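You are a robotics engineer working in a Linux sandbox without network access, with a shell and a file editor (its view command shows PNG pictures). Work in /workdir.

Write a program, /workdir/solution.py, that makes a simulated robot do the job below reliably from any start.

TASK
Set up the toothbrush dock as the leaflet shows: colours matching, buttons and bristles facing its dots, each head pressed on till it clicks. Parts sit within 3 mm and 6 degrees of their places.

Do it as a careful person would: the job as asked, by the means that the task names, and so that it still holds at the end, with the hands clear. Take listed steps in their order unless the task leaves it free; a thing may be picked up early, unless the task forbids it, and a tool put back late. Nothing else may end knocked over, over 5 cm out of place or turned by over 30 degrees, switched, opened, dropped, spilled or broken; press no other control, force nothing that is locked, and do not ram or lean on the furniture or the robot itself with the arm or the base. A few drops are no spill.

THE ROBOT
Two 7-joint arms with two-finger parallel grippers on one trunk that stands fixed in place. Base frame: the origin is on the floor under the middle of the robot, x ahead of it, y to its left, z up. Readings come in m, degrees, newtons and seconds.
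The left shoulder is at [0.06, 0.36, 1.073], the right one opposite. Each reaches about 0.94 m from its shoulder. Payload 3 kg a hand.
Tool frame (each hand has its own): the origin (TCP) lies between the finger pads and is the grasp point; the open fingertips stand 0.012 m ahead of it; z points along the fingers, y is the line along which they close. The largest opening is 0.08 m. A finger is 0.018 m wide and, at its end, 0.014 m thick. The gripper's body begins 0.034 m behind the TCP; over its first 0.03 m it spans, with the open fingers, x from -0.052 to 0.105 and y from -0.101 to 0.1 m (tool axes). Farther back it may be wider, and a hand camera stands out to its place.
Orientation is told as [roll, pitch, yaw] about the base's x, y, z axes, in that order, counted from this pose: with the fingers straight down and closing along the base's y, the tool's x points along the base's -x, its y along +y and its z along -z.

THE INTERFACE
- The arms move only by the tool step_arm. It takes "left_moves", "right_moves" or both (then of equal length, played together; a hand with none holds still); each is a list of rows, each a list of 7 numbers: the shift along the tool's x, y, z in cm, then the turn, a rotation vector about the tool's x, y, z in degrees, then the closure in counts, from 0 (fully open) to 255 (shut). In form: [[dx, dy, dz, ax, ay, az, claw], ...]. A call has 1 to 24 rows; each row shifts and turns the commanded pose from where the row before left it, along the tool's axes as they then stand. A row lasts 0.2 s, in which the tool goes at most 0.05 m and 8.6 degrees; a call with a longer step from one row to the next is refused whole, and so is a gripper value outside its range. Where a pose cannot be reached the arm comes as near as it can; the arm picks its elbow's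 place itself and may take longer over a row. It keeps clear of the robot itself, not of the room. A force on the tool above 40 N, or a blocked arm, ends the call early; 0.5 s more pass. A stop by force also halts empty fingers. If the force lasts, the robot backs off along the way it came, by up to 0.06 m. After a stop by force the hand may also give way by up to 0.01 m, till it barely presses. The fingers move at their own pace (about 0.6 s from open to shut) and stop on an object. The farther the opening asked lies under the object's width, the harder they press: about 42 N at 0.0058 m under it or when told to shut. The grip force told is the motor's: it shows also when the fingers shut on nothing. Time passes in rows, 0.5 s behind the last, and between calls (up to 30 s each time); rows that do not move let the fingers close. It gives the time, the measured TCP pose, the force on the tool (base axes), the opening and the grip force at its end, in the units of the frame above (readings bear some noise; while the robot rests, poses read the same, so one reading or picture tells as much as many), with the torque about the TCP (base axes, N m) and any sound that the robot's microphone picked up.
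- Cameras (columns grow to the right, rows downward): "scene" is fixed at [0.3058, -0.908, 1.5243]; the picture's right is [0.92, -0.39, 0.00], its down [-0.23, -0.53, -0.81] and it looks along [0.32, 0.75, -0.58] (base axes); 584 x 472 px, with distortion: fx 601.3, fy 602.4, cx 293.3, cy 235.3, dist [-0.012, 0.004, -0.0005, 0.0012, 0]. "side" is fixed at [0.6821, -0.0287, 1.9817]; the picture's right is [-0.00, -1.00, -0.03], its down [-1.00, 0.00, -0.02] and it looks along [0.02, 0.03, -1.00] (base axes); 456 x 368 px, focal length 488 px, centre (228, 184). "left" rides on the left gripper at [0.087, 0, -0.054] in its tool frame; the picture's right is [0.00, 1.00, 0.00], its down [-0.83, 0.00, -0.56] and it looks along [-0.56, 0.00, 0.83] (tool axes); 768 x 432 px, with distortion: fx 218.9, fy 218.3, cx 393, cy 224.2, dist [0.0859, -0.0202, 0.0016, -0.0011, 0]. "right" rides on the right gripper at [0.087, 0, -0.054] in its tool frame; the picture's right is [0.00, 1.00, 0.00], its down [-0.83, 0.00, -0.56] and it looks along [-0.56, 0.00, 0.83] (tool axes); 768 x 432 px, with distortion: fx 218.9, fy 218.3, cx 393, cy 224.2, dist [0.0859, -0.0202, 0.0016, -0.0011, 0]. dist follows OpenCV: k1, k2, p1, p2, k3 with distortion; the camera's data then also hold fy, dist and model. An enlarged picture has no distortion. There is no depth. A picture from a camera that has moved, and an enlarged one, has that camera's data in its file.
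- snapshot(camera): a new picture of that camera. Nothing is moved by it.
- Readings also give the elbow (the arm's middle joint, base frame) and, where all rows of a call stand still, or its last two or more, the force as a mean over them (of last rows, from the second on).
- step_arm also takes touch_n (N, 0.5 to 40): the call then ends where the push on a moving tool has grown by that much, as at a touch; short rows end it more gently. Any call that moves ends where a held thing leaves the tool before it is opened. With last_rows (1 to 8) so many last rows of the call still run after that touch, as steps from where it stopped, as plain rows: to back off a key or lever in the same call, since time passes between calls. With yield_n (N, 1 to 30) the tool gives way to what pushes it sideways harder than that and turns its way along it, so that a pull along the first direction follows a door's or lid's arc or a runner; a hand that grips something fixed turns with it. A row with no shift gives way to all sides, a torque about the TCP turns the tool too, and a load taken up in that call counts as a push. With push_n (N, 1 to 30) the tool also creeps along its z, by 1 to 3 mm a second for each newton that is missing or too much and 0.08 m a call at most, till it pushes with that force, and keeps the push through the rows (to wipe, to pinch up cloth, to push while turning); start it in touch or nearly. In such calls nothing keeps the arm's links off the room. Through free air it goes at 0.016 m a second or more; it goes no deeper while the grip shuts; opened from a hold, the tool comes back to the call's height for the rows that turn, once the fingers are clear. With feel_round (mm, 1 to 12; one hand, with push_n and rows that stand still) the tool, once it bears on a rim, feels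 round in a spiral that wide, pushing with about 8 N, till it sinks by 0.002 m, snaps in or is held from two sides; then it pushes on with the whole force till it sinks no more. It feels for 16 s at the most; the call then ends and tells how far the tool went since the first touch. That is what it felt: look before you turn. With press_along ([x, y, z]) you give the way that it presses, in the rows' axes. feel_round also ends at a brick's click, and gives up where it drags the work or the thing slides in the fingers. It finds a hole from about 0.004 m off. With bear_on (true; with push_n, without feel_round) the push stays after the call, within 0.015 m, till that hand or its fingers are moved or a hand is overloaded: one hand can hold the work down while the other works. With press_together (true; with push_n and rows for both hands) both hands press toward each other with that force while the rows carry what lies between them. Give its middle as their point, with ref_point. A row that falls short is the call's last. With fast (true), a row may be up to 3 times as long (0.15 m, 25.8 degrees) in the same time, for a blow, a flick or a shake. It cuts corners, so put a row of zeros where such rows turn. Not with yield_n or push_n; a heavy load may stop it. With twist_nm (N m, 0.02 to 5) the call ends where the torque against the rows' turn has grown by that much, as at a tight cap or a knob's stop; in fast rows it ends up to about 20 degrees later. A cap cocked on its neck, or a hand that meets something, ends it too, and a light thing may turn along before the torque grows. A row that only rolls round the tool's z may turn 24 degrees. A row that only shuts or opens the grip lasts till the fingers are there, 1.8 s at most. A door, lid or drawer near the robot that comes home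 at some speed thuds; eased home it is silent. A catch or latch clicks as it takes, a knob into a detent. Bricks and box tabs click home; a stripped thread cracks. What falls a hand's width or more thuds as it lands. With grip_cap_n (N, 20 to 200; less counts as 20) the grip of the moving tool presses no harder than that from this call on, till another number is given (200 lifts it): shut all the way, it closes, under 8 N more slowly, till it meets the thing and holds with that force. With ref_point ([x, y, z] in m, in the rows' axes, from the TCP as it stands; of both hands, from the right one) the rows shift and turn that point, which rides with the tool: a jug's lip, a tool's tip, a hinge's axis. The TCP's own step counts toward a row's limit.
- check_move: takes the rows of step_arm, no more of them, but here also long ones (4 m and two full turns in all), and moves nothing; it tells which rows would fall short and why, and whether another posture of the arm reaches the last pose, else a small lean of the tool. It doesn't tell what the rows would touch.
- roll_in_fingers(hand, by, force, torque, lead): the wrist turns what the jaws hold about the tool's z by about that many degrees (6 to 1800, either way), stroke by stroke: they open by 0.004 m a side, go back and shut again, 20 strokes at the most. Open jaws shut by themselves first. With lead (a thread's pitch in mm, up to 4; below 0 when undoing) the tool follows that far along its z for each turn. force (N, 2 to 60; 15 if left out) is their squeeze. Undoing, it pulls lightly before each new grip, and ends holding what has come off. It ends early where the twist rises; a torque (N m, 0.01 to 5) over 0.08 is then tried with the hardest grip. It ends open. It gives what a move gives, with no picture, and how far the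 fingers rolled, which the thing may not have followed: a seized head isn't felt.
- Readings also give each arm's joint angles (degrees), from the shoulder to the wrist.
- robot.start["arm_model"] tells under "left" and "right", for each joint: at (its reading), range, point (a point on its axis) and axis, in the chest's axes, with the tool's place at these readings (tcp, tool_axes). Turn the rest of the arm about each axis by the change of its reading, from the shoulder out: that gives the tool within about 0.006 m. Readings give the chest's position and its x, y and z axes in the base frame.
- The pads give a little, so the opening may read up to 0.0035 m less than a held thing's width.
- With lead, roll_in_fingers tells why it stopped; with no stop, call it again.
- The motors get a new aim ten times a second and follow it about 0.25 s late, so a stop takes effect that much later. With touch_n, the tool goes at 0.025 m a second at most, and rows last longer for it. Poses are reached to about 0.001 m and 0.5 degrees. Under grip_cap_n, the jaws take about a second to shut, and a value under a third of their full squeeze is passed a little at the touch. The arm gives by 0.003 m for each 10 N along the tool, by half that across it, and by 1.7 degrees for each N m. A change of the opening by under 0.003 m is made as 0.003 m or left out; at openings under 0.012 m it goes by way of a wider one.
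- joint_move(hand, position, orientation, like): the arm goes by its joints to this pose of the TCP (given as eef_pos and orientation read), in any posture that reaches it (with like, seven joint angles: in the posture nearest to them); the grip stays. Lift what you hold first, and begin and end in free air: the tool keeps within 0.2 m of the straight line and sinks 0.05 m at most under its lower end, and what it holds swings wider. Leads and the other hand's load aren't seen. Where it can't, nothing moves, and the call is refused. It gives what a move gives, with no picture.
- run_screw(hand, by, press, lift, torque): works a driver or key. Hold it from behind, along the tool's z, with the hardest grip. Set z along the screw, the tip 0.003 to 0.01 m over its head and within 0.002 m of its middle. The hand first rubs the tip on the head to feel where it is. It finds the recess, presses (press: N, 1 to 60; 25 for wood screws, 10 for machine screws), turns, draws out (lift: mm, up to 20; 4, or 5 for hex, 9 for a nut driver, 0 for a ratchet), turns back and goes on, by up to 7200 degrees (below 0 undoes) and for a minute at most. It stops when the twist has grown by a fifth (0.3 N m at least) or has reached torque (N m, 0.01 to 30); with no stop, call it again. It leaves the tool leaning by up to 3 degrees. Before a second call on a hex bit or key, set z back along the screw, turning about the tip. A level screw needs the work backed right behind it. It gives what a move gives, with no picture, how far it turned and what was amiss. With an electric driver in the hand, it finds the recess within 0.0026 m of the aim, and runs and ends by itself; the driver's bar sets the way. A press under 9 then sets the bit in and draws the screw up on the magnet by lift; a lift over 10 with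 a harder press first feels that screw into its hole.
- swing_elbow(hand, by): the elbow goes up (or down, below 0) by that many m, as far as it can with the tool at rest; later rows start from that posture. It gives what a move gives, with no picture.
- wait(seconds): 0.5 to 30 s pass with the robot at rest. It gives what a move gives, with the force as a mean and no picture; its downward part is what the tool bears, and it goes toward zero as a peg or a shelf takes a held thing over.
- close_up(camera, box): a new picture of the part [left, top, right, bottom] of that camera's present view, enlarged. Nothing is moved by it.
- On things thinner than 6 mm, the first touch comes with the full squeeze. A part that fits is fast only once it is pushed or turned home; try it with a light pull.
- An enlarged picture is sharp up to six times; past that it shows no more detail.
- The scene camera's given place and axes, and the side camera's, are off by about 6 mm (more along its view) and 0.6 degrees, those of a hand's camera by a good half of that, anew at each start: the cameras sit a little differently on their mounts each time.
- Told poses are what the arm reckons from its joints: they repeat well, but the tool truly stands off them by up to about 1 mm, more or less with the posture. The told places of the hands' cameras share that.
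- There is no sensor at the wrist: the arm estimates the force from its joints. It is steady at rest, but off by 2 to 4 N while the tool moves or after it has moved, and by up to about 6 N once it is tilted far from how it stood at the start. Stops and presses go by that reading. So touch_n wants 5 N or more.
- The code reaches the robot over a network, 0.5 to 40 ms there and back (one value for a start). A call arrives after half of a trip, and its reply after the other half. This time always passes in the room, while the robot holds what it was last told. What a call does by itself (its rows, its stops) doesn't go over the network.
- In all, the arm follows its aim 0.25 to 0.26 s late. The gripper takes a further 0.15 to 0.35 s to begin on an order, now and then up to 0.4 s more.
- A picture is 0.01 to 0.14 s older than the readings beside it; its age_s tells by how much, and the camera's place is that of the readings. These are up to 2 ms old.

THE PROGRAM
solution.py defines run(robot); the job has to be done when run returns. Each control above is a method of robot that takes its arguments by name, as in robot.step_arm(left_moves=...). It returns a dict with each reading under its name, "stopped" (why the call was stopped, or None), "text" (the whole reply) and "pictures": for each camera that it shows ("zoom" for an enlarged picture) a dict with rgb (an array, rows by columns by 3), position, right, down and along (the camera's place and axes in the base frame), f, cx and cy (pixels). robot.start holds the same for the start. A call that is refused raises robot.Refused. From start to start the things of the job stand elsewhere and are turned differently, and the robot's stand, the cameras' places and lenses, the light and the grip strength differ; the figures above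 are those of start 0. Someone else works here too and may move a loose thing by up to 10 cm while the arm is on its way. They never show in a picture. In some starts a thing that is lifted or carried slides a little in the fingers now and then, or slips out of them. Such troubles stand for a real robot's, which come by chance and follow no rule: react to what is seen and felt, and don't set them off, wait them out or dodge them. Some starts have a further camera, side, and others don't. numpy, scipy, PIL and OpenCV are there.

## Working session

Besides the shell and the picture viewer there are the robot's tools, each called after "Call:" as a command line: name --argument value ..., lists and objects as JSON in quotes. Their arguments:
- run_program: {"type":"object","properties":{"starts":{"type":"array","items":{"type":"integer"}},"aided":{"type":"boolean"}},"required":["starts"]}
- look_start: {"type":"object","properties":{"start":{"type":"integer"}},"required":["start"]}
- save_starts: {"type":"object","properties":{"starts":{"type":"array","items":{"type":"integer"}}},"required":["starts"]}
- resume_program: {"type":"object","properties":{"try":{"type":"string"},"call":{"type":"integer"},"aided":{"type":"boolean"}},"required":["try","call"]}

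Start 0 reads:
clock: 0.0
left_eef_pos: [0.5292, 0.2006, 1.0744]
left_orientation: [0.0, 0.0, 0.0]
left_force: [0.0, 0.0, 0.0]
left_torque: [0.0, 0.0, 0.0]
left_grip_width: 0.08
left_gripper_force: 0.2
left_joint angles: [13.6, -9.0, 5.0, 128.3, 0.9, 60.7, 18.1]
left_elbow: [0.089, 0.345, 1.3978]
right_eef_pos: [0.373, -0.6398, 1.0403]
right_orientation: [0.0, 0.1, 0.1]
right_force: [0.0, 0.0, 0.0]
right_torque: [0.0, 0.0, 0.0]
right_grip_width: 0.08
right_gripper_force: 0.1
right_joint angles: [-38.3, -20.1, -3.3, 144.7, -1.5, 55.4, -40.7]
right_elbow: [0.0328, -0.3437, 1.3979]
chest position: [0.0, 0.0001, 1.0731]
chest axes: [[1.0, -0.0002, 0.0], [0.0002, 1.0, 0.0], [0.0, 0.0, 1.0]]
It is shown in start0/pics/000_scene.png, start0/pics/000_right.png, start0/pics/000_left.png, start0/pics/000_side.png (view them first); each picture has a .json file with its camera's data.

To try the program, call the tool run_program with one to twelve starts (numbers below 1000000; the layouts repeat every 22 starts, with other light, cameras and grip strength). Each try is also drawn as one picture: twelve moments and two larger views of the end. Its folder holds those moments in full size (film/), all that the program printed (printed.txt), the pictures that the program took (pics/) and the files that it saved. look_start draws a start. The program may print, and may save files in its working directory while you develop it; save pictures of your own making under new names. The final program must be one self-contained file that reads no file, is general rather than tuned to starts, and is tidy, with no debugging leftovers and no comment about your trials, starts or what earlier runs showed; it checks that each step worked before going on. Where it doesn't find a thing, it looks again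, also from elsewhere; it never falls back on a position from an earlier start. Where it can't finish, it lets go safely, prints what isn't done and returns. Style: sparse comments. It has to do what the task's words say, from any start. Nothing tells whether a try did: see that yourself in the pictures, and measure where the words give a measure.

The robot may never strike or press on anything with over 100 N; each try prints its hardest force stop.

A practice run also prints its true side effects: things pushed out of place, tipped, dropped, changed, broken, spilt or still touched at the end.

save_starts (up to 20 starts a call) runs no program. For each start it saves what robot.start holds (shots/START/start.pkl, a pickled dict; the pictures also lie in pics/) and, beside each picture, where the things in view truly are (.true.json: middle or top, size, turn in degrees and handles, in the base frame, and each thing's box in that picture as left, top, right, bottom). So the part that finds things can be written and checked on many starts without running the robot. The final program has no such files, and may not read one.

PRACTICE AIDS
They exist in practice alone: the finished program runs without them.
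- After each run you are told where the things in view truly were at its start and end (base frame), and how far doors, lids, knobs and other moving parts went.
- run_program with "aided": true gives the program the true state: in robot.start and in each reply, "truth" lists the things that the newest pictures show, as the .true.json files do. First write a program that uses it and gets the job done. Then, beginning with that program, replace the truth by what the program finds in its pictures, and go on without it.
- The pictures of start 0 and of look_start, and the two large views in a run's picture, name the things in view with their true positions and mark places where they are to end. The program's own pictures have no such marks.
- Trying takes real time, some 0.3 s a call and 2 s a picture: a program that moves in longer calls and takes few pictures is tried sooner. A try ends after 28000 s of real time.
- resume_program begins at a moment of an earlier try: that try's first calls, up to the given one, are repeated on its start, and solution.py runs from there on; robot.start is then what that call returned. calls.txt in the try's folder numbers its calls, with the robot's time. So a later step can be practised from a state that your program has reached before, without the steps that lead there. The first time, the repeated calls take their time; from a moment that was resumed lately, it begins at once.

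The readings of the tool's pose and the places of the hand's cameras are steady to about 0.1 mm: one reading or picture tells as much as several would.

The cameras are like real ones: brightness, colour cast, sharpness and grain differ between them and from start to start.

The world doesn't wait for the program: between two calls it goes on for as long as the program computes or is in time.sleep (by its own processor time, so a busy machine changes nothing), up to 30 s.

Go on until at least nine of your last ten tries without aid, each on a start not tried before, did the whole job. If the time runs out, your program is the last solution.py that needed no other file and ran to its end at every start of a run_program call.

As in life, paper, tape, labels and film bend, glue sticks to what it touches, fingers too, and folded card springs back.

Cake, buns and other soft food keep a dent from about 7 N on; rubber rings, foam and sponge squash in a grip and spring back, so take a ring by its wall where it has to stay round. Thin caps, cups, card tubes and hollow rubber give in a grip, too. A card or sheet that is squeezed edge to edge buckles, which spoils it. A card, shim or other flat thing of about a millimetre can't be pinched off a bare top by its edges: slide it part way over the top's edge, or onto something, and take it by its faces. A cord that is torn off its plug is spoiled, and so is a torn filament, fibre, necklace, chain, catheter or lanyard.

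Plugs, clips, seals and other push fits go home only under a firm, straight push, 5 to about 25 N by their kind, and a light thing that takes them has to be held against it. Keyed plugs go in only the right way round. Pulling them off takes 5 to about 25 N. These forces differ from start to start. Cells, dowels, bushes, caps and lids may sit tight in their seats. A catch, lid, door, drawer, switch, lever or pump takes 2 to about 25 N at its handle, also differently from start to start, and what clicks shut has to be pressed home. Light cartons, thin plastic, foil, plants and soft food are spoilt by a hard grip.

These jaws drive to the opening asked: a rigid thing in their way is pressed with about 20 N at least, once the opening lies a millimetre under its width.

```bash
cd /workdir; ls -laR . | head -50; cat start0/pics/*.json | head -300
```

```text
.:
total 16
drwxr-xr-x  4 agent agent 4096 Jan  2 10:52 .
drwxr-xr-x 22 root  root  4096 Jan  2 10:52 ..
drwxr-xr-x  2 agent agent 4096 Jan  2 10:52 pics
drwxr-xr-x  3 agent agent 4096 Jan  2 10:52 start0

./pics:
total 8
drwxr-xr-x 2 agent agent 4096 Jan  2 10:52 .
drwxr-xr-x 4 agent agent 4096 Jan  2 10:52 ..

./start0:
total 12
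drwxr-xr-x 3 agent agent 4096 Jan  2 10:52 .
drwxr-xr-x 4 agent agent 4096 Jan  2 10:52 ..
drwxr-xr-x 2 agent agent 4096 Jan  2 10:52 pics

./start0/pics:
total 1724
drwxr-xr-x 2 agent agent   4096 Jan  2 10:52 .
drwxr-xr-x 3 agent agent   4096 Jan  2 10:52 ..
-rw-r--r-- 1 agent agent    273 Jan  1  1970 000_left.json
-rw-r--r-- 1 agent agent 519938 Jan  1  1970 000_left.png
-rw-r--r-- 1 agent agent    276 Jan  1  1970 000_right.json
-rw-r--r-- 1 agent agent 497675 Jan  1  1970 000_right.png
-rw-r--r-- 1 agent agent    272 Jan  1  1970 000_scene.json
-rw-r--r-- 1 agent agent 428066 Jan  1  1970 000_scene.png
-rw-r--r-- 1 agent agent    203 Jan  1  1970 000_side.json
-rw-r--r-- 1 agent agent 287790 Jan  1  1970 000_side.png
{"position": [0.443, 0.2001, 1.1284], "right": [-0.0006, 1.0, 0.0002], "down": [0.8276, 0.0004, 0.5613], "along": [0.5613, 0.0005, -0.8276], "f": 218.9, "cx": 393.0, "cy": 224.2, "fy": 218.3, "dist": [0.0859, -0.0202, 0.0016, -0.0011, 0], "model": "radial", "age_s": 0.038}{"position": [0.2858, -0.6392, 1.0945], "right": [-0.0034, 1.0, -0.0003], "down": [0.8283, 0.0031, 0.5603], "along": [0.5603, 0.0016, -0.8283], "f": 218.9, "cx": 393.0, "cy": 224.2, "fy": 218.3, "dist": [0.0859, -0.0202, 0.0016, -0.0011, 0], "model": "radial", "age_s": 0.029}{"position": [0.3058, -0.908, 1.5243], "right": [0.92, -0.392, 0.0], "down": [-0.2275, -0.5339, -0.8144], "along": [0.3192, 0.7492, -0.5803], "f": 601.3, "cx": 293.3, "cy": 235.3, "fy": 602.4, "dist": [-0.012, 0.004, -0.0005, 0.0012, 0], "model": "radial", "age_s": 0.087}{"position": [0.6821, -0.0287, 1.9817], "right": [-0.0002, -0.9995, -0.0326], "down": [-0.9999, 0.0007, -0.0156], "along": [0.0156, 0.0326, -0.9993], "f": 487.5, "cx": 228.0, "cy": 184.0, "age_s": 0.056}
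```

View /workdir/start0/pics/000_scene.png

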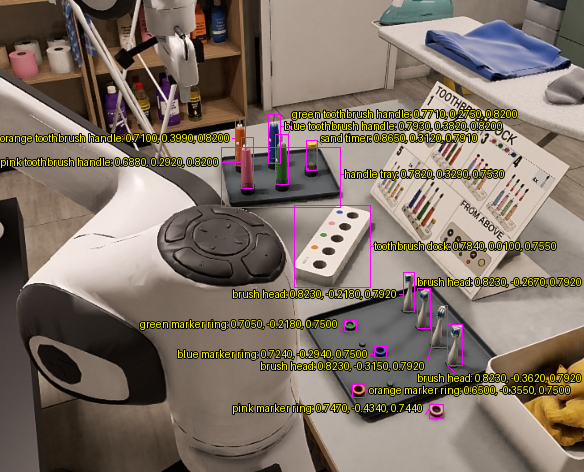

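View /workdir/start0/pics/000_right.png

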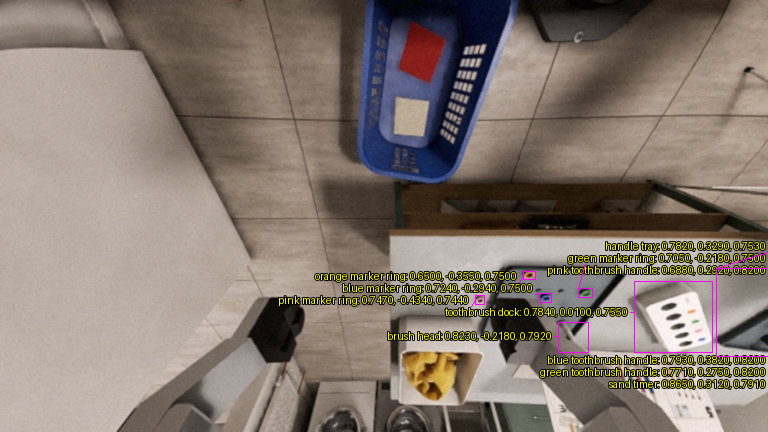

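View /workdir/start0/pics/000_left.png

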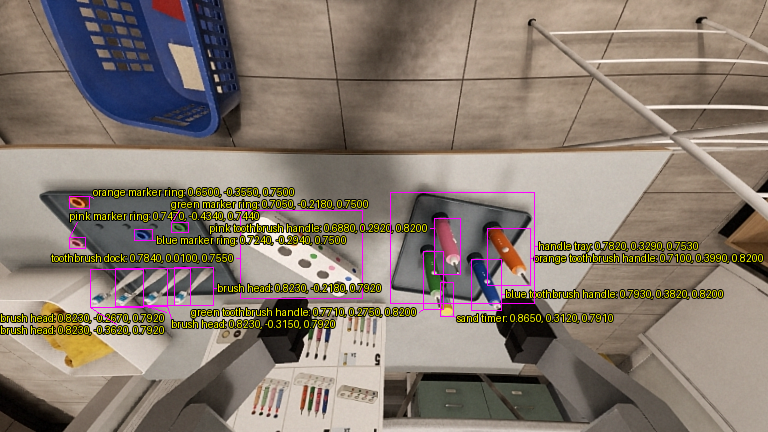

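View /workdir/start0/pics/000_side.png

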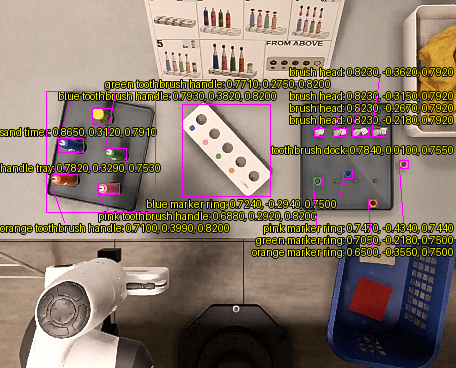

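```bash
cd /workdir; cat > solution.py <<'E'
def run(robot):
    print(robot.start.keys())
    for k,v in robot.start.items():
        if k!='pictures': print(k,v)
    for cam,box in [('scene',[365,75,584,305]),('scene',[400,90,500,180]),('scene',[470,120,570,210]),('scene',[365,150,465,240]),('scene',[430,190,540,300]),('scene',[215,105,345,210]),('scene',[285,195,385,295]),('scene',[330,265,480,430]),('side',[140,0,350,90]),('side',[180,100,280,200]),('side',[40,85,165,215]),('side',[295,105,420,215])]:
        r=robot.close_up(camera=cam,box=box)
        print({k:(v if k!='rgb' else v.shape) for k,v in r['pictures']['zoom'].items()})
    print(r['text'])
E
nproc; free -g; python3 -c "import cv2,scipy,numpy;print(cv2.__version__,scipy.__version__,numpy.__version__)"; pip list 2>/dev/null
```

```text
2
               total        used        free      shared  buff/cache   available
Mem:               3           0           3           0           0           3
Swap:              0           0           0
4.12.0 1.16.1 2.3.5
```

Call:
run_program --starts '[0]' --aided true

```text
start 0: the program ran to its end; ended at 0 s after 12 calls; force stops 0; side effects: none; picture: runs/001_start0/film.png
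truly, at the start (base frame, m): toothbrush dock middle [0.784, 0.01, 0.755], turned -137.0 degrees; blue toothbrush handle middle [0.793, 0.382, 0.82], turned -77.0 degrees; blue marker ring middle [0.724, -0.294, 0.75], turned 139.0 degrees; pink toothbrush handle middle [0.688, 0.292, 0.82], turned -142.0 degrees; pink marker ring middle [0.747, -0.434, 0.744], turned 116.0 degrees; green toothbrush handle middle [0.771, 0.275, 0.82], turned -92.0 degrees; green marker ring middle [0.705, -0.218, 0.75], turned -90.0 degrees; orange toothbrush handle middle [0.71, 0.399, 0.82], turned -52.0 degrees; orange marker ring middle [0.65, -0.355, 0.75], turned -144.0 degrees; sand timer middle [0.865, 0.312, 0.791], turned -102.0 degrees; brush head middle [0.823, -0.218, 0.792], turned -110.0 degrees; brush head middle [0.823, -0.267, 0.792], turned -75.0 degrees; brush head middle [0.823, -0.315, 0.792], turned -55.0 degrees; brush head middle [0.823, -0.362, 0.792], turned -100.0 degrees; handle tray middle [0.782, 0.329, 0.753], turned -102.0 degrees
truly, at the end (base frame, m): toothbrush dock middle [0.784, 0.01, 0.755], turned -137.0 degrees; blue toothbrush handle middle [0.793, 0.382, 0.82], turned -77.0 degrees; blue marker ring middle [0.724, -0.294, 0.75], turned 139.0 degrees; pink toothbrush handle middle [0.688, 0.292, 0.82], turned -142.0 degrees; pink marker ring middle [0.747, -0.434, 0.744], turned 116.0 degrees; green toothbrush handle middle [0.771, 0.275, 0.82], turned -92.0 degrees; green marker ring middle [0.705, -0.218, 0.75], turned -90.0 degrees; orange toothbrush handle middle [0.71, 0.399, 0.82], turned -52.0 degrees; orange marker ring middle [0.65, -0.355, 0.75], turned -144.0 degrees; sand timer middle [0.865, 0.312, 0.791], turned -102.0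 degrees; brush head middle [0.823, -0.218, 0.792], turned -110.0 degrees; brush head middle [0.823, -0.267, 0.792], turned -75.0 degrees; brush head middle [0.823, -0.315, 0.792], turned -55.0 degrees; brush head middle [0.823, -0.362, 0.792], turned -100.0 degrees; handle tray middle [0.782, 0.329, 0.753], turned -102.0 degrees
.1, 'cy': 608.1, 'age_s': 0.064, 'rgb': (475, 584, 3)}
{'position': array([ 0.3058, -0.908 ,  1.5243]), 'right': array([ 0.92 , -0.392,  0.   ]), 'down': array([-0.2275, -0.5339, -0.8144]), 'along': array([ 0.3192,  0.7492, -0.5803]), 'f': 3178.9, 'cx': -351.4, 'cy': 449.9, 'age_s': 0.094, 'rgb': (475, 584, 3)}
{'position': array([ 0.3058, -0.908 ,  1.5243]), 'right': array([ 0.92 , -0.392,  0.   ]), 'down': array([-0.2275, -0.5339, -0.8144]), 'along': array([ 0.3192,  0.7492, -0.5803]), 'f': 2599.0, 'cx': -536.9, 'cy': 195.2, 'age_s': 0.058, 'rgb': (475, 584, 3)}
{'position': array([ 0.3058, -0.908 ,  1.5243]), 'right': array([ 0.92 , -0.392,  0.   ]), 'down': array([-0.2275, -0.5339, -0.8144]), 'along': array([ 0.3192,  0.7492, -0.5803]), 'f': 2699.6, 'cx': 351.8, 'cy': 586.1, 'age_s': 0.088, 'rgb': (475, 584, 3)}
{'position': array([ 0.3058, -0.908 ,  1.5243]), 'right': array([ 0.92 , -0.392,  0.   ]), 'down': array([-0.2275, -0.5339, -0.8144]), 'along': array([ 0.3192,  0.7492, -0.5803]), 'f': 2858.7, 'cx': 93.6, 'cy': 191.2, 'age_s': 0.051, 'rgb': (475, 584, 3)}
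{'position': array([ 0.3058, -0.908 ,  1.5243]), 'right': array([ 0.92 , -0.392,  0.   ]), 'down': array([-0.2275, -0.5339, -0.8144]), 'along': array([ 0.3192,  0.7492, -0.5803]), 'f': 1729.3, 'cx': -29.5, 'cy': -85.3, 'age_s': 0.091, 'rgb': (475, 584, 3)}
{'position': array([ 0.6821, -0.0287,  1.9817]), 'right': array([-2.000e-04, -9.995e-01, -3.260e-02]), 'down': array([-9.999e-01,  7.000e-04, -1.560e-02]), 'along': array([ 0.0156,  0.0326, -0.9993]), 'f': 1058.5, 'cx': 191.1, 'cy': 399.5, 'age_s': 0.091, 'rgb': (368, 456, 3)}
{'position': array([ 0.6821, -0.0287,  1.9817]), 'right': array([-2.000e-04, -9.995e-01, -3.260e-02]), 'down': array([-9.999e-01,  7.000e-04, -1.560e-02]), 'along': array([ 0.0156,  0.0326, -0.9993]), 'f': 1794.0, 'cx': 220.6, 'cy': 309.1, 'age_s': 0.054, 'rgb': (368, 456, 3)}
{'position': array([ 0.6821, -0.0287,  1.9817]), 'right': array([-2.000e-04, -9.995e-01, -3.260e-02]), 'down': array([-9.999e-01,  7.000e-04, -1.560e-02]), 'along': array([ 0.0156,  0.0326, -0.9993]), 'f': 1380.0, 'cx': 583.3, 'cy': 280.2, 'age_s': 0.094, 'rgb': (368, 456, 3)}
{'position': array([ 0.6821, -0.0287,  1.9817]), 'right': array([-2.000e-04, -9.995e-01, -3.260e-02]), 'down': array([-9.999e-01,  7.000e-04, -1.560e-02]), 'along': array([ 0.0156,  0.0326, -0.9993]), 'f': 1630.9, 'cx': -205.2, 'cy': 264.3, 'age_s': 0.058, 'rgb': (368, 456, 3)}
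3.35 times; it has an f, cx and cy of its own
```

Call:
save_starts --starts '[0,1,2,3,4,5,6,7,8,9,10,11,12,13,14,15,16,17,18,19]'

```text
shots/0: start.pkl, pics/000_scene.true.json, pics/000_right.true.json, pics/000_left.true.json, pics/000_side.true.json
shots/1: start.pkl, pics/000_scene.true.json, pics/000_right.true.json, pics/000_left.true.json, pics/000_side.true.json
shots/2: start.pkl, pics/000_scene.true.json, pics/000_right.true.json, pics/000_left.true.json, pics/000_side.true.json
shots/3: start.pkl, pics/000_scene.true.json, pics/000_right.true.json, pics/000_left.true.json, pics/000_side.true.json
shots/4: start.pkl, pics/000_scene.true.json, pics/000_right.true.json, pics/000_left.true.json, pics/000_side.true.json
shots/5: start.pkl, pics/000_scene.true.json, pics/000_right.true.json, pics/000_left.true.json, pics/000_side.true.json
shots/6: start.pkl, pics/000_scene.true.json, pics/000_right.true.json, pics/000_left.true.json, pics/000_side.true.json
shots/7: start.pkl, pics/000_scene.true.json, pics/000_right.true.json, pics/000_left.true.json, pics/000_side.true.json
shots/8: start.pkl, pics/000_scene.true.json, pics/000_right.true.json, pics/000_left.true.json, pics/000_side.true.json
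shots/9: start.pkl, pics/000_scene.true.json, pics/000_right.true.json, pics/000_left.true.json, pics/000_side.true.json
shots/10: start.pkl, pics/000_scene.true.json, pics/000_right.true.json, pics/000_left.true.json, pics/000_side.true.json
shots/11: start.pkl, pics/000_scene.true.json, pics/000_right.true.json, pics/000_left.true.json, pics/000_side.true.json
shots/12: start.pkl, pics/000_scene.true.json, pics/000_right.true.json, pics/000_left.true.json, pics/000_side.true.json
shots/13: start.pkl, pics/000_scene.true.json, pics/000_right.true.json, pics/000_left.true.json, pics/000_side.true.json
shots/14: start.pkl, pics/000_scene.true.json, pics/000_right.true.json, pics/000_left.true.json, pics/000_side.true.json
shots/15: start.pkl, pics/000_scene.true.json, pics/000_right.true.json, pics/000_left.true.json, pics/000_side.true.json
shots/16: start.pkl, pics/000_scene.true.json, pics/000_right.true.json, pics/000_left.true.json, pics/000_side.true.json
shots/17: start.pkl, pics/000_scene.true.json, pics/000_right.true.json, pics/000_left.true.json, pics/000_side.true.json
shots/18: start.pkl, pics/000_scene.true.json, pics/000_right.true.json, pics/000_left.true.json, pics/000_side.true.json
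shots/19: start.pkl, pics/000_scene.true.json, pics/000_right.true.json, pics/000_left.true.json, pics/000_side.true.json
```

```bash
cd /workdir; ls runs/001_start0 runs/001_start0/pics shots/0 shots/0/pics; head -c 6000 runs/001_start0/printed.txt; cat shots/0/pics/000_scene.true.json
```

```text
runs/001_start0:
calls.txt
film
film.png
pics
printed.txt
solution.py

runs/001_start0/pics:
000_left.json
000_left.png
000_right.json
000_right.png
000_scene.json
000_scene.png
000_side.json
000_side.png
001_zoom.json
001_zoom.png
002_zoom.json
002_zoom.png
003_zoom.json
003_zoom.png
004_zoom.json
004_zoom.png
005_zoom.json
005_zoom.png
006_zoom.json
006_zoom.png
007_zoom.json
007_zoom.png
008_zoom.json
008_zoom.png
009_zoom.json
009_zoom.png
010_zoom.json
010_zoom.png
011_zoom.json
011_zoom.png
012_zoom.json
012_zoom.png

shots/0:
pics
start.pkl

shots/0/pics:
000_left.json
000_left.png
000_left.true.json
000_right.json
000_right.png
000_right.true.json
000_scene.json
000_scene.png
000_scene.true.json
000_side.json
000_side.png
000_side.true.json
dict_keys(['stopped', 'text', 'clock', 'left_eef_pos', 'left_orientation', 'left_force', 'left_torque', 'left_grip_width', 'left_gripper_force', 'left_joint angles', 'left_elbow', 'right_eef_pos', 'right_orientation', 'right_force', 'right_torque', 'right_grip_width', 'right_gripper_force', 'right_joint angles', 'right_elbow', 'chest position', 'chest axes', 'truth', 'pictures', 'arm_model'])
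stopped None
text clock: 0.0
left_eef_pos: [0.5292, 0.2006, 1.0744]
left_orientation: [0.0, 0.0, 0.0]
left_force: [0.0, 0.0, 0.0]
left_torque: [0.0, 0.0, 0.0]
left_grip_width: 0.08
left_gripper_force: 0.2
left_joint angles: [13.6, -9.0, 5.0, 128.3, 0.9, 60.7, 18.1]
left_elbow: [0.089, 0.345, 1.3978]
right_eef_pos: [0.373, -0.6398, 1.0403]
right_orientation: [0.0, 0.1, 0.1]
right_force: [0.0, 0.0, 0.0]
right_torque: [0.0, 0.0, 0.0]
right_grip_width: 0.08
right_gripper_force: 0.1
right_joint angles: [-38.3, -20.1, -3.3, 144.7, -1.5, 55.4, -40.7]
right_elbow: [0.0328, -0.3437, 1.3979]
chest position: [0.0, 0.0001, 1.0731]
chest axes: [[1.0, -0.0002, 0.0], [0.0002, 1.0, 0.0], [0.0, 0.0, 1.0]]
clock 0.0
left_eef_pos [0.5292, 0.2006, 1.0744]
left_orientation [0.0, 0.0, 0.0]
left_force [0.0, 0.0, 0.0]
left_torque [0.0, 0.0, 0.0]
left_grip_width 0.08
left_gripper_force 0.2
left_joint angles [13.6, -9.0, 5.0, 128.3, 0.9, 60.7, 18.1]
left_elbow [0.089, 0.345, 1.3978]
right_eef_pos [0.373, -0.6398, 1.0403]
right_orientation [0.0, 0.1, 0.1]
right_force [0.0, 0.0, 0.0]
right_torque [0.0, 0.0, 0.0]
right_grip_width 0.08
right_gripper_force 0.1
right_joint angles [-38.3, -20.1, -3.3, 144.7, -1.5, 55.4, -40.7]
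right_elbow [0.0328, -0.3437, 1.3979]
chest position [0.0, 0.0001, 1.0731]
chest axes [[1.0, -0.0002, 0.0], [0.0002, 1.0, 0.0], [0.0, 0.0, 1.0]]
truth [{'name': 'toothbrush dock', 'centre': [0.784, 0.01, 0.755], 'size': [0.25, 0.084, 0.03], 'yaw': -137.0, 'tilt': 0, 'foot_top_z': [0.74, 0.77]}, {'name': 'blue toothbrush handle', 'centre': [0.793, 0.382, 0.82], 'size': [0.026, 0.026, 0.147], 'yaw': -77.0, 'tilt': 0, 'foot_top_z': [0.746, 0.893]}, {'name': 'blue marker ring', 'centre': [0.724, -0.294, 0.75], 'size': [0.021, 0.02, 0.008], 'yaw': 139.0, 'tilt': 0, 'foot_top_z': [0.746, 0.754]}, {'name': 'pink toothbrush handle', 'centre': [0.688, 0.292, 0.82], 'size': [0.026, 0.026, 0.147], 'yaw': -142.0, 'tilt': 0, 'foot_top_z': [0.746, 0.893]}, {'name': 'pink marker ring', 'centre': [0.747, -0.434, 0.744], 'size': [0.021, 0.02, 0.008], 'yaw': 116.0, 'tilt': 0, 'foot_top_z': [0.74, 0.748]}, {'name': 'green toothbrush handle', 'centre': [0.771, 0.275, 0.82], 'size': [0.026, 0.026, 0.147], 'yaw': -92.0, 'tilt': 0, 'foot_top_z': [0.746, 0.893]}, {'name': 'green marker ring', 'centre': [0.705, -0.218, 0.75], 'size': [0.021, 0.02, 0.008], 'yaw': -90.0, 'tilt': 0, 'foot_top_z': [0.746, 0.754]}, {'name': 'orange toothbrush handle', 'centre': [0.71, 0.399, 0.82], 'size': [0.026, 0.026, 0.147], 'yaw': -52.0, 'tilt': 0, 'foot_top_z': [0.746, 0.893]}, {'name': 'orange marker ring', 'centre': [0.65, -0.355, 0.75], 'size': [0.021, 0.02, 0.008], 'yaw': -144.0, 'tilt': 0, 'foot_top_z': [0.746, 0.754]}, {'name': 'sand timer', 'centre': [0.865, 0.312, 0.791], 'size': [0.026, 0.026, 0.09], 'yaw': -102.0, 'tilt': 0, 'foot_top_z': [0.746, 0.836]}, {'name': 'brush head', 'centre': [0.823, -0.218, 0.792], 'size': [0.016, 0.019, 0.086], 'yaw': -110.0, 'tilt': 0, 'foot_top_z': [0.749, 0.835]}, {'name':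 'brush head', 'centre': [0.823, -0.267, 0.792], 'size': [0.016, 0.019, 0.086], 'yaw': -75.0, 'tilt': 0, 'foot_top_z': [0.749, 0.835]}, {'name': 'brush head', 'centre': [0.823, -0.315, 0.792], 'size': [0.016, 0.019, 0.086], 'yaw': -55.0, 'tilt': 0, 'foot_top_z': [0.749, 0.835]}, {'name': 'brush head', 'centre': [0.823, -0.362, 0.792], 'size': [0.016, 0.019, 0.086], 'yaw': -100.0, 'tilt': 0, 'foot_top_z': [0.749, 0.835]}, {'name': 'handle tray', 'centre': [0.782, 0.329, 0.753], 'size': [0.23, 0.27, 0.026], 'yaw': -102.0, 'tilt': 0, 'foot_top_z': [0.74, 0.766]}]
arm_model {'left': {'at': [13.57, -8.97, 5.01, 128.32, 0.91, 60.65, 18.07], 'range': [[-164.0, 164.0], [-99.0, 99.0], [-164.0, 164.0], [6.0, 174.0], [-164.0, 164.0], [-33.0, 179.0], [-209.0, 119.0]], 'point': [[0.06, 0.36, 0.0], [0.06, 0.36, 0.0], [0.0121, 0.3716, 0.3121], [0.0893, 0.3455, 0.325], [0.4455, 0.2279, 0.2085], [0.4455, 0.2279, 0.2085], [0.5291, 0.2006, 0.1014]], 'axis': [[0.0, 0.0, -1.0], [0.2346, 0.9721, 0.0], [0.1516, -0.0366, -0.9878], [0.3176, 0.9481, 0.0136], [-0.8284, 0.2704, 0.4906], [0.3102, 0.9507, -0.0002], [0.0006, 0.0001, 1.0]], 'slides': [False, False, False, False, False, False, False], 'tcp': [0.529, 0.2006, 0.0014], 'tool_axes': [[-1.0, 0.0, 0.0006], [0.0, 1.0, -0.0001], [-0.0006, -0.0001, -1.0]]}, 'right': {'at': [-38.32, -20.08, -3.32, 144.71, -1.51, 55.4, -40.73], 'range': [[-164.0, 164.0], [-99.0, 99.0], [-164.0, 164.0], [6.0, 174.0], [-164.0, 164.0], [-33.0, 179.0], [-209.0, 119.0]], 'point': [[0.06, -0.36, 0.0], [0.06, -0.36, 0.0], [-0.0251, -0.2927, 0.2968], [0.0326, -0.3444, 0.3251], [0.3065, -0.5823, 0.1746], [0.3065, -0.5823, 0.1746], [0.3732, -0.6396, 0.0675]], 'axis': [[0.0, 0.0, 1.0], [0.62, 0.7846, 0.0], [-0.2694, 0.2129, 0.9392], [0.6617, 0.7495, 0.0199], [0.6241, -0.5359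, -0.5686], [0.6505, 0.7595, -0.0018], [-0.0019, -0.0008, -1.0]], 'slides': [False, False, False, False, False, False, False], 'tcp': [0.373, -0.6397, -0.0325], 'tool_axes': [[-1.0, -0.0027, 0.0019], [-0.0027, 1.0, -0.0008], [-0.0019, -0.0008, -1.0]]}}
{'position': array([ 0.3058, -0.908 ,  1.5243]), 'right': array([ 0.92 , -0.392,  0.   ]), 'down': array([-0.2275, -0.5339, -0.8144]), 'along': array([ 0.3192,  0.7492, -0.5803]), 'f': 1241.7, 'cx': -26.1, 'cy': 330.7, 'age_s': 0.07, 'rgb': (475, 584, 3)}
{'position': array([ 0.3058, -0.908 ,  1.5243]), 'right': array([ 0.92 , -0.392,  0.   ]), 'down': array([-0.2275, -0.5339, -0.8144]), 'along': array([ 0.3192,  0.7492, -0.5803]), 'f': 3176.1, 'cx': -535.7, 'cy': 766.2, 'age_s': 0.1, 'rgb': (475, 584, 3)}
{'position': array{"time_s": 0.0, "things": [{"name": "toothbrush dock", "centre": [0.784, 0.01, 0.755], "size": [0.25, 0.084, 0.03], "yaw": -137.0, "tilt": 0, "foot_top_z": [0.74, 0.77], "box": [294, 205, 370, 287]}, {"name": "blue toothbrush handle", "centre": [0.793, 0.382, 0.82], "size": [0.026, 0.026, 0.147], "yaw": -77.0, "tilt": 0, "foot_top_z": [0.746, 0.893], "box": [268, 114, 280, 163]}, {"name": "blue marker ring", "centre": [0.724, -0.294, 0.75], "size": [0.021, 0.02, 0.008], "yaw": 139.0, "tilt": 0, "foot_top_z": [0.746, 0.754], "box": [374, 346, 386, 357]}, {"name": "pink toothbrush handle", "centre": [0.688, 0.292, 0.82], "size": [0.026, 0.026, 0.147], "yaw": -142.0, "tilt": 0, "foot_top_z": [0.746, 0.893], "box": [241, 137, 253, 188]}, {"name": "pink marker ring", "centre": [0.747, -0.434, 0.744], "size": [0.021, 0.02, 0.008], "yaw": 116.0, "tilt": 0, "foot_top_z": [0.74, 0.748], "box": [429, 404, 443, 418]}, {"name": "green toothbrush handle", "centre": [0.771, 0.275, 0.82], "size": [0.026, 0.026, 0.147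], "yaw": -92.0, "tilt": 0, "foot_top_z": [0.746, 0.893], "box": [275, 134, 288, 184]}, {"name": "green marker ring", "centre": [0.705, -0.218, 0.75], "size": [0.021, 0.02, 0.008], "yaw": -90.0, "tilt": 0, "foot_top_z": [0.746, 0.754], "box": [344, 320, 356, 331]}, {"name": "orange toothbrush handle", "centre": [0.71, 0.399, 0.82], "size": [0.026, 0.026, 0.147], "yaw": -52.0, "tilt": 0, "foot_top_z": [0.746, 0.893], "box": [235, 117, 245, 165]}, {"name": "orange marker ring", "centre": [0.65, -0.355, 0.75], "size": [0.021, 0.02, 0.008], "yaw": -144.0, "tilt": 0, "foot_top_z": [0.746, 0.754], "box": [352, 384, 365, 397]}, {"name": "sand timer", "centre": [0.865, 0.312, 0.791], "size": [0.026, 0.026, 0.09], "yaw": -102.0, "tilt": 0, "foot_top_z": [0.746, 0.836], "box": [306, 140, 317, 170]}, {"name": "brush head", "centre": [0.823, -0.218, 0.792], "size": [0.016, 0.019, 0.086], "yaw": -110.0, "tilt": 0, "foot_top_z": [0.749, 0.835], "box": [403, 272, 414, 311]}, {"name": "brush head", "centre": [0.823, -0.267, 0.792], "size": [0.016, 0.019, 0.086], "yaw": -75.0, "tilt": 0, "foot_top_z": [0.749, 0.835], "box": [417, 288, 430, 328]}, {"name": "brush head", "centre": [0.823, -0.315, 0.792], "size": [0.016, 0.019, 0.086], "yaw": -55.0, "tilt": 0, "foot_top_z": [0.749, 0.835], "box": [431, 305, 447, 347]}, {"name": "brush head", "centre": [0.823, -0.362, 0.792], "size": [0.016, 0.019, 0.086], "yaw": -100.0, "tilt": 0, "foot_top_z": [0.749, 0.835], "box": [447, 324, 462, 365]}, {"name": "handle tray", "centre": [0.782, 0.329, 0.753], "size": [0.23, 0.27, 0.026], "yaw": -102.0, "tilt": 0, "foot_top_z": [0.74, 0.766], "box": [221, 147, 340, 207]}]}
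```

```bash
cd /workdir; cat > mont.py <<'E'
import sys,cv2,numpy as np
def mont(ims,cols,out,w=None,labels=None):
    ims=[cv2.imread(i) if isinstance(i,str) else i for i in ims]
    if w: ims=[cv2.resize(i,(w,int(i.shape[0]*w/i.shape[1])),interpolation=cv2.INTER_AREA if w<i.shape[1] else cv2.INTER_CUBIC) for i in ims]
    H=max(i.shape[0] for i in ims);W=max(i.shape[1] for i in ims)
    rows=(len(ims)+cols-1)//cols
    M=np.zeros((rows*H,cols*W,3),np.uint8)
    for k,i in enumerate(ims):
        r,c=divmod(k,cols); M[r*H:r*H+i.shape[0],c*W:c*W+i.shape[1]]=i
        if labels: cv2.putText(M,str(labels[k]),(c*W+4,r*H+16),0,0.55,(0,255,255),2)
    cv2.imwrite(out,M)
if __name__=='__main__':
    out=sys.argv[1];cols=int(sys.argv[2]);w=int(sys.argv[3])
    fs=sys.argv[4:]
    mont(fs,cols,out,w or None,[f.replace('/pics','').replace('runs/','').replace('.png','') for f in fs])
E
P=runs/001_start0/pics; python3 mont.py pics/a.png 3 0 $P/00[1-6]_zoom.png;  python3 mont.py pics/b.png 3 0 $P/00[7-9]_zoom.png $P/01[0-2]_zoom.png
```

```text
(no output)
```

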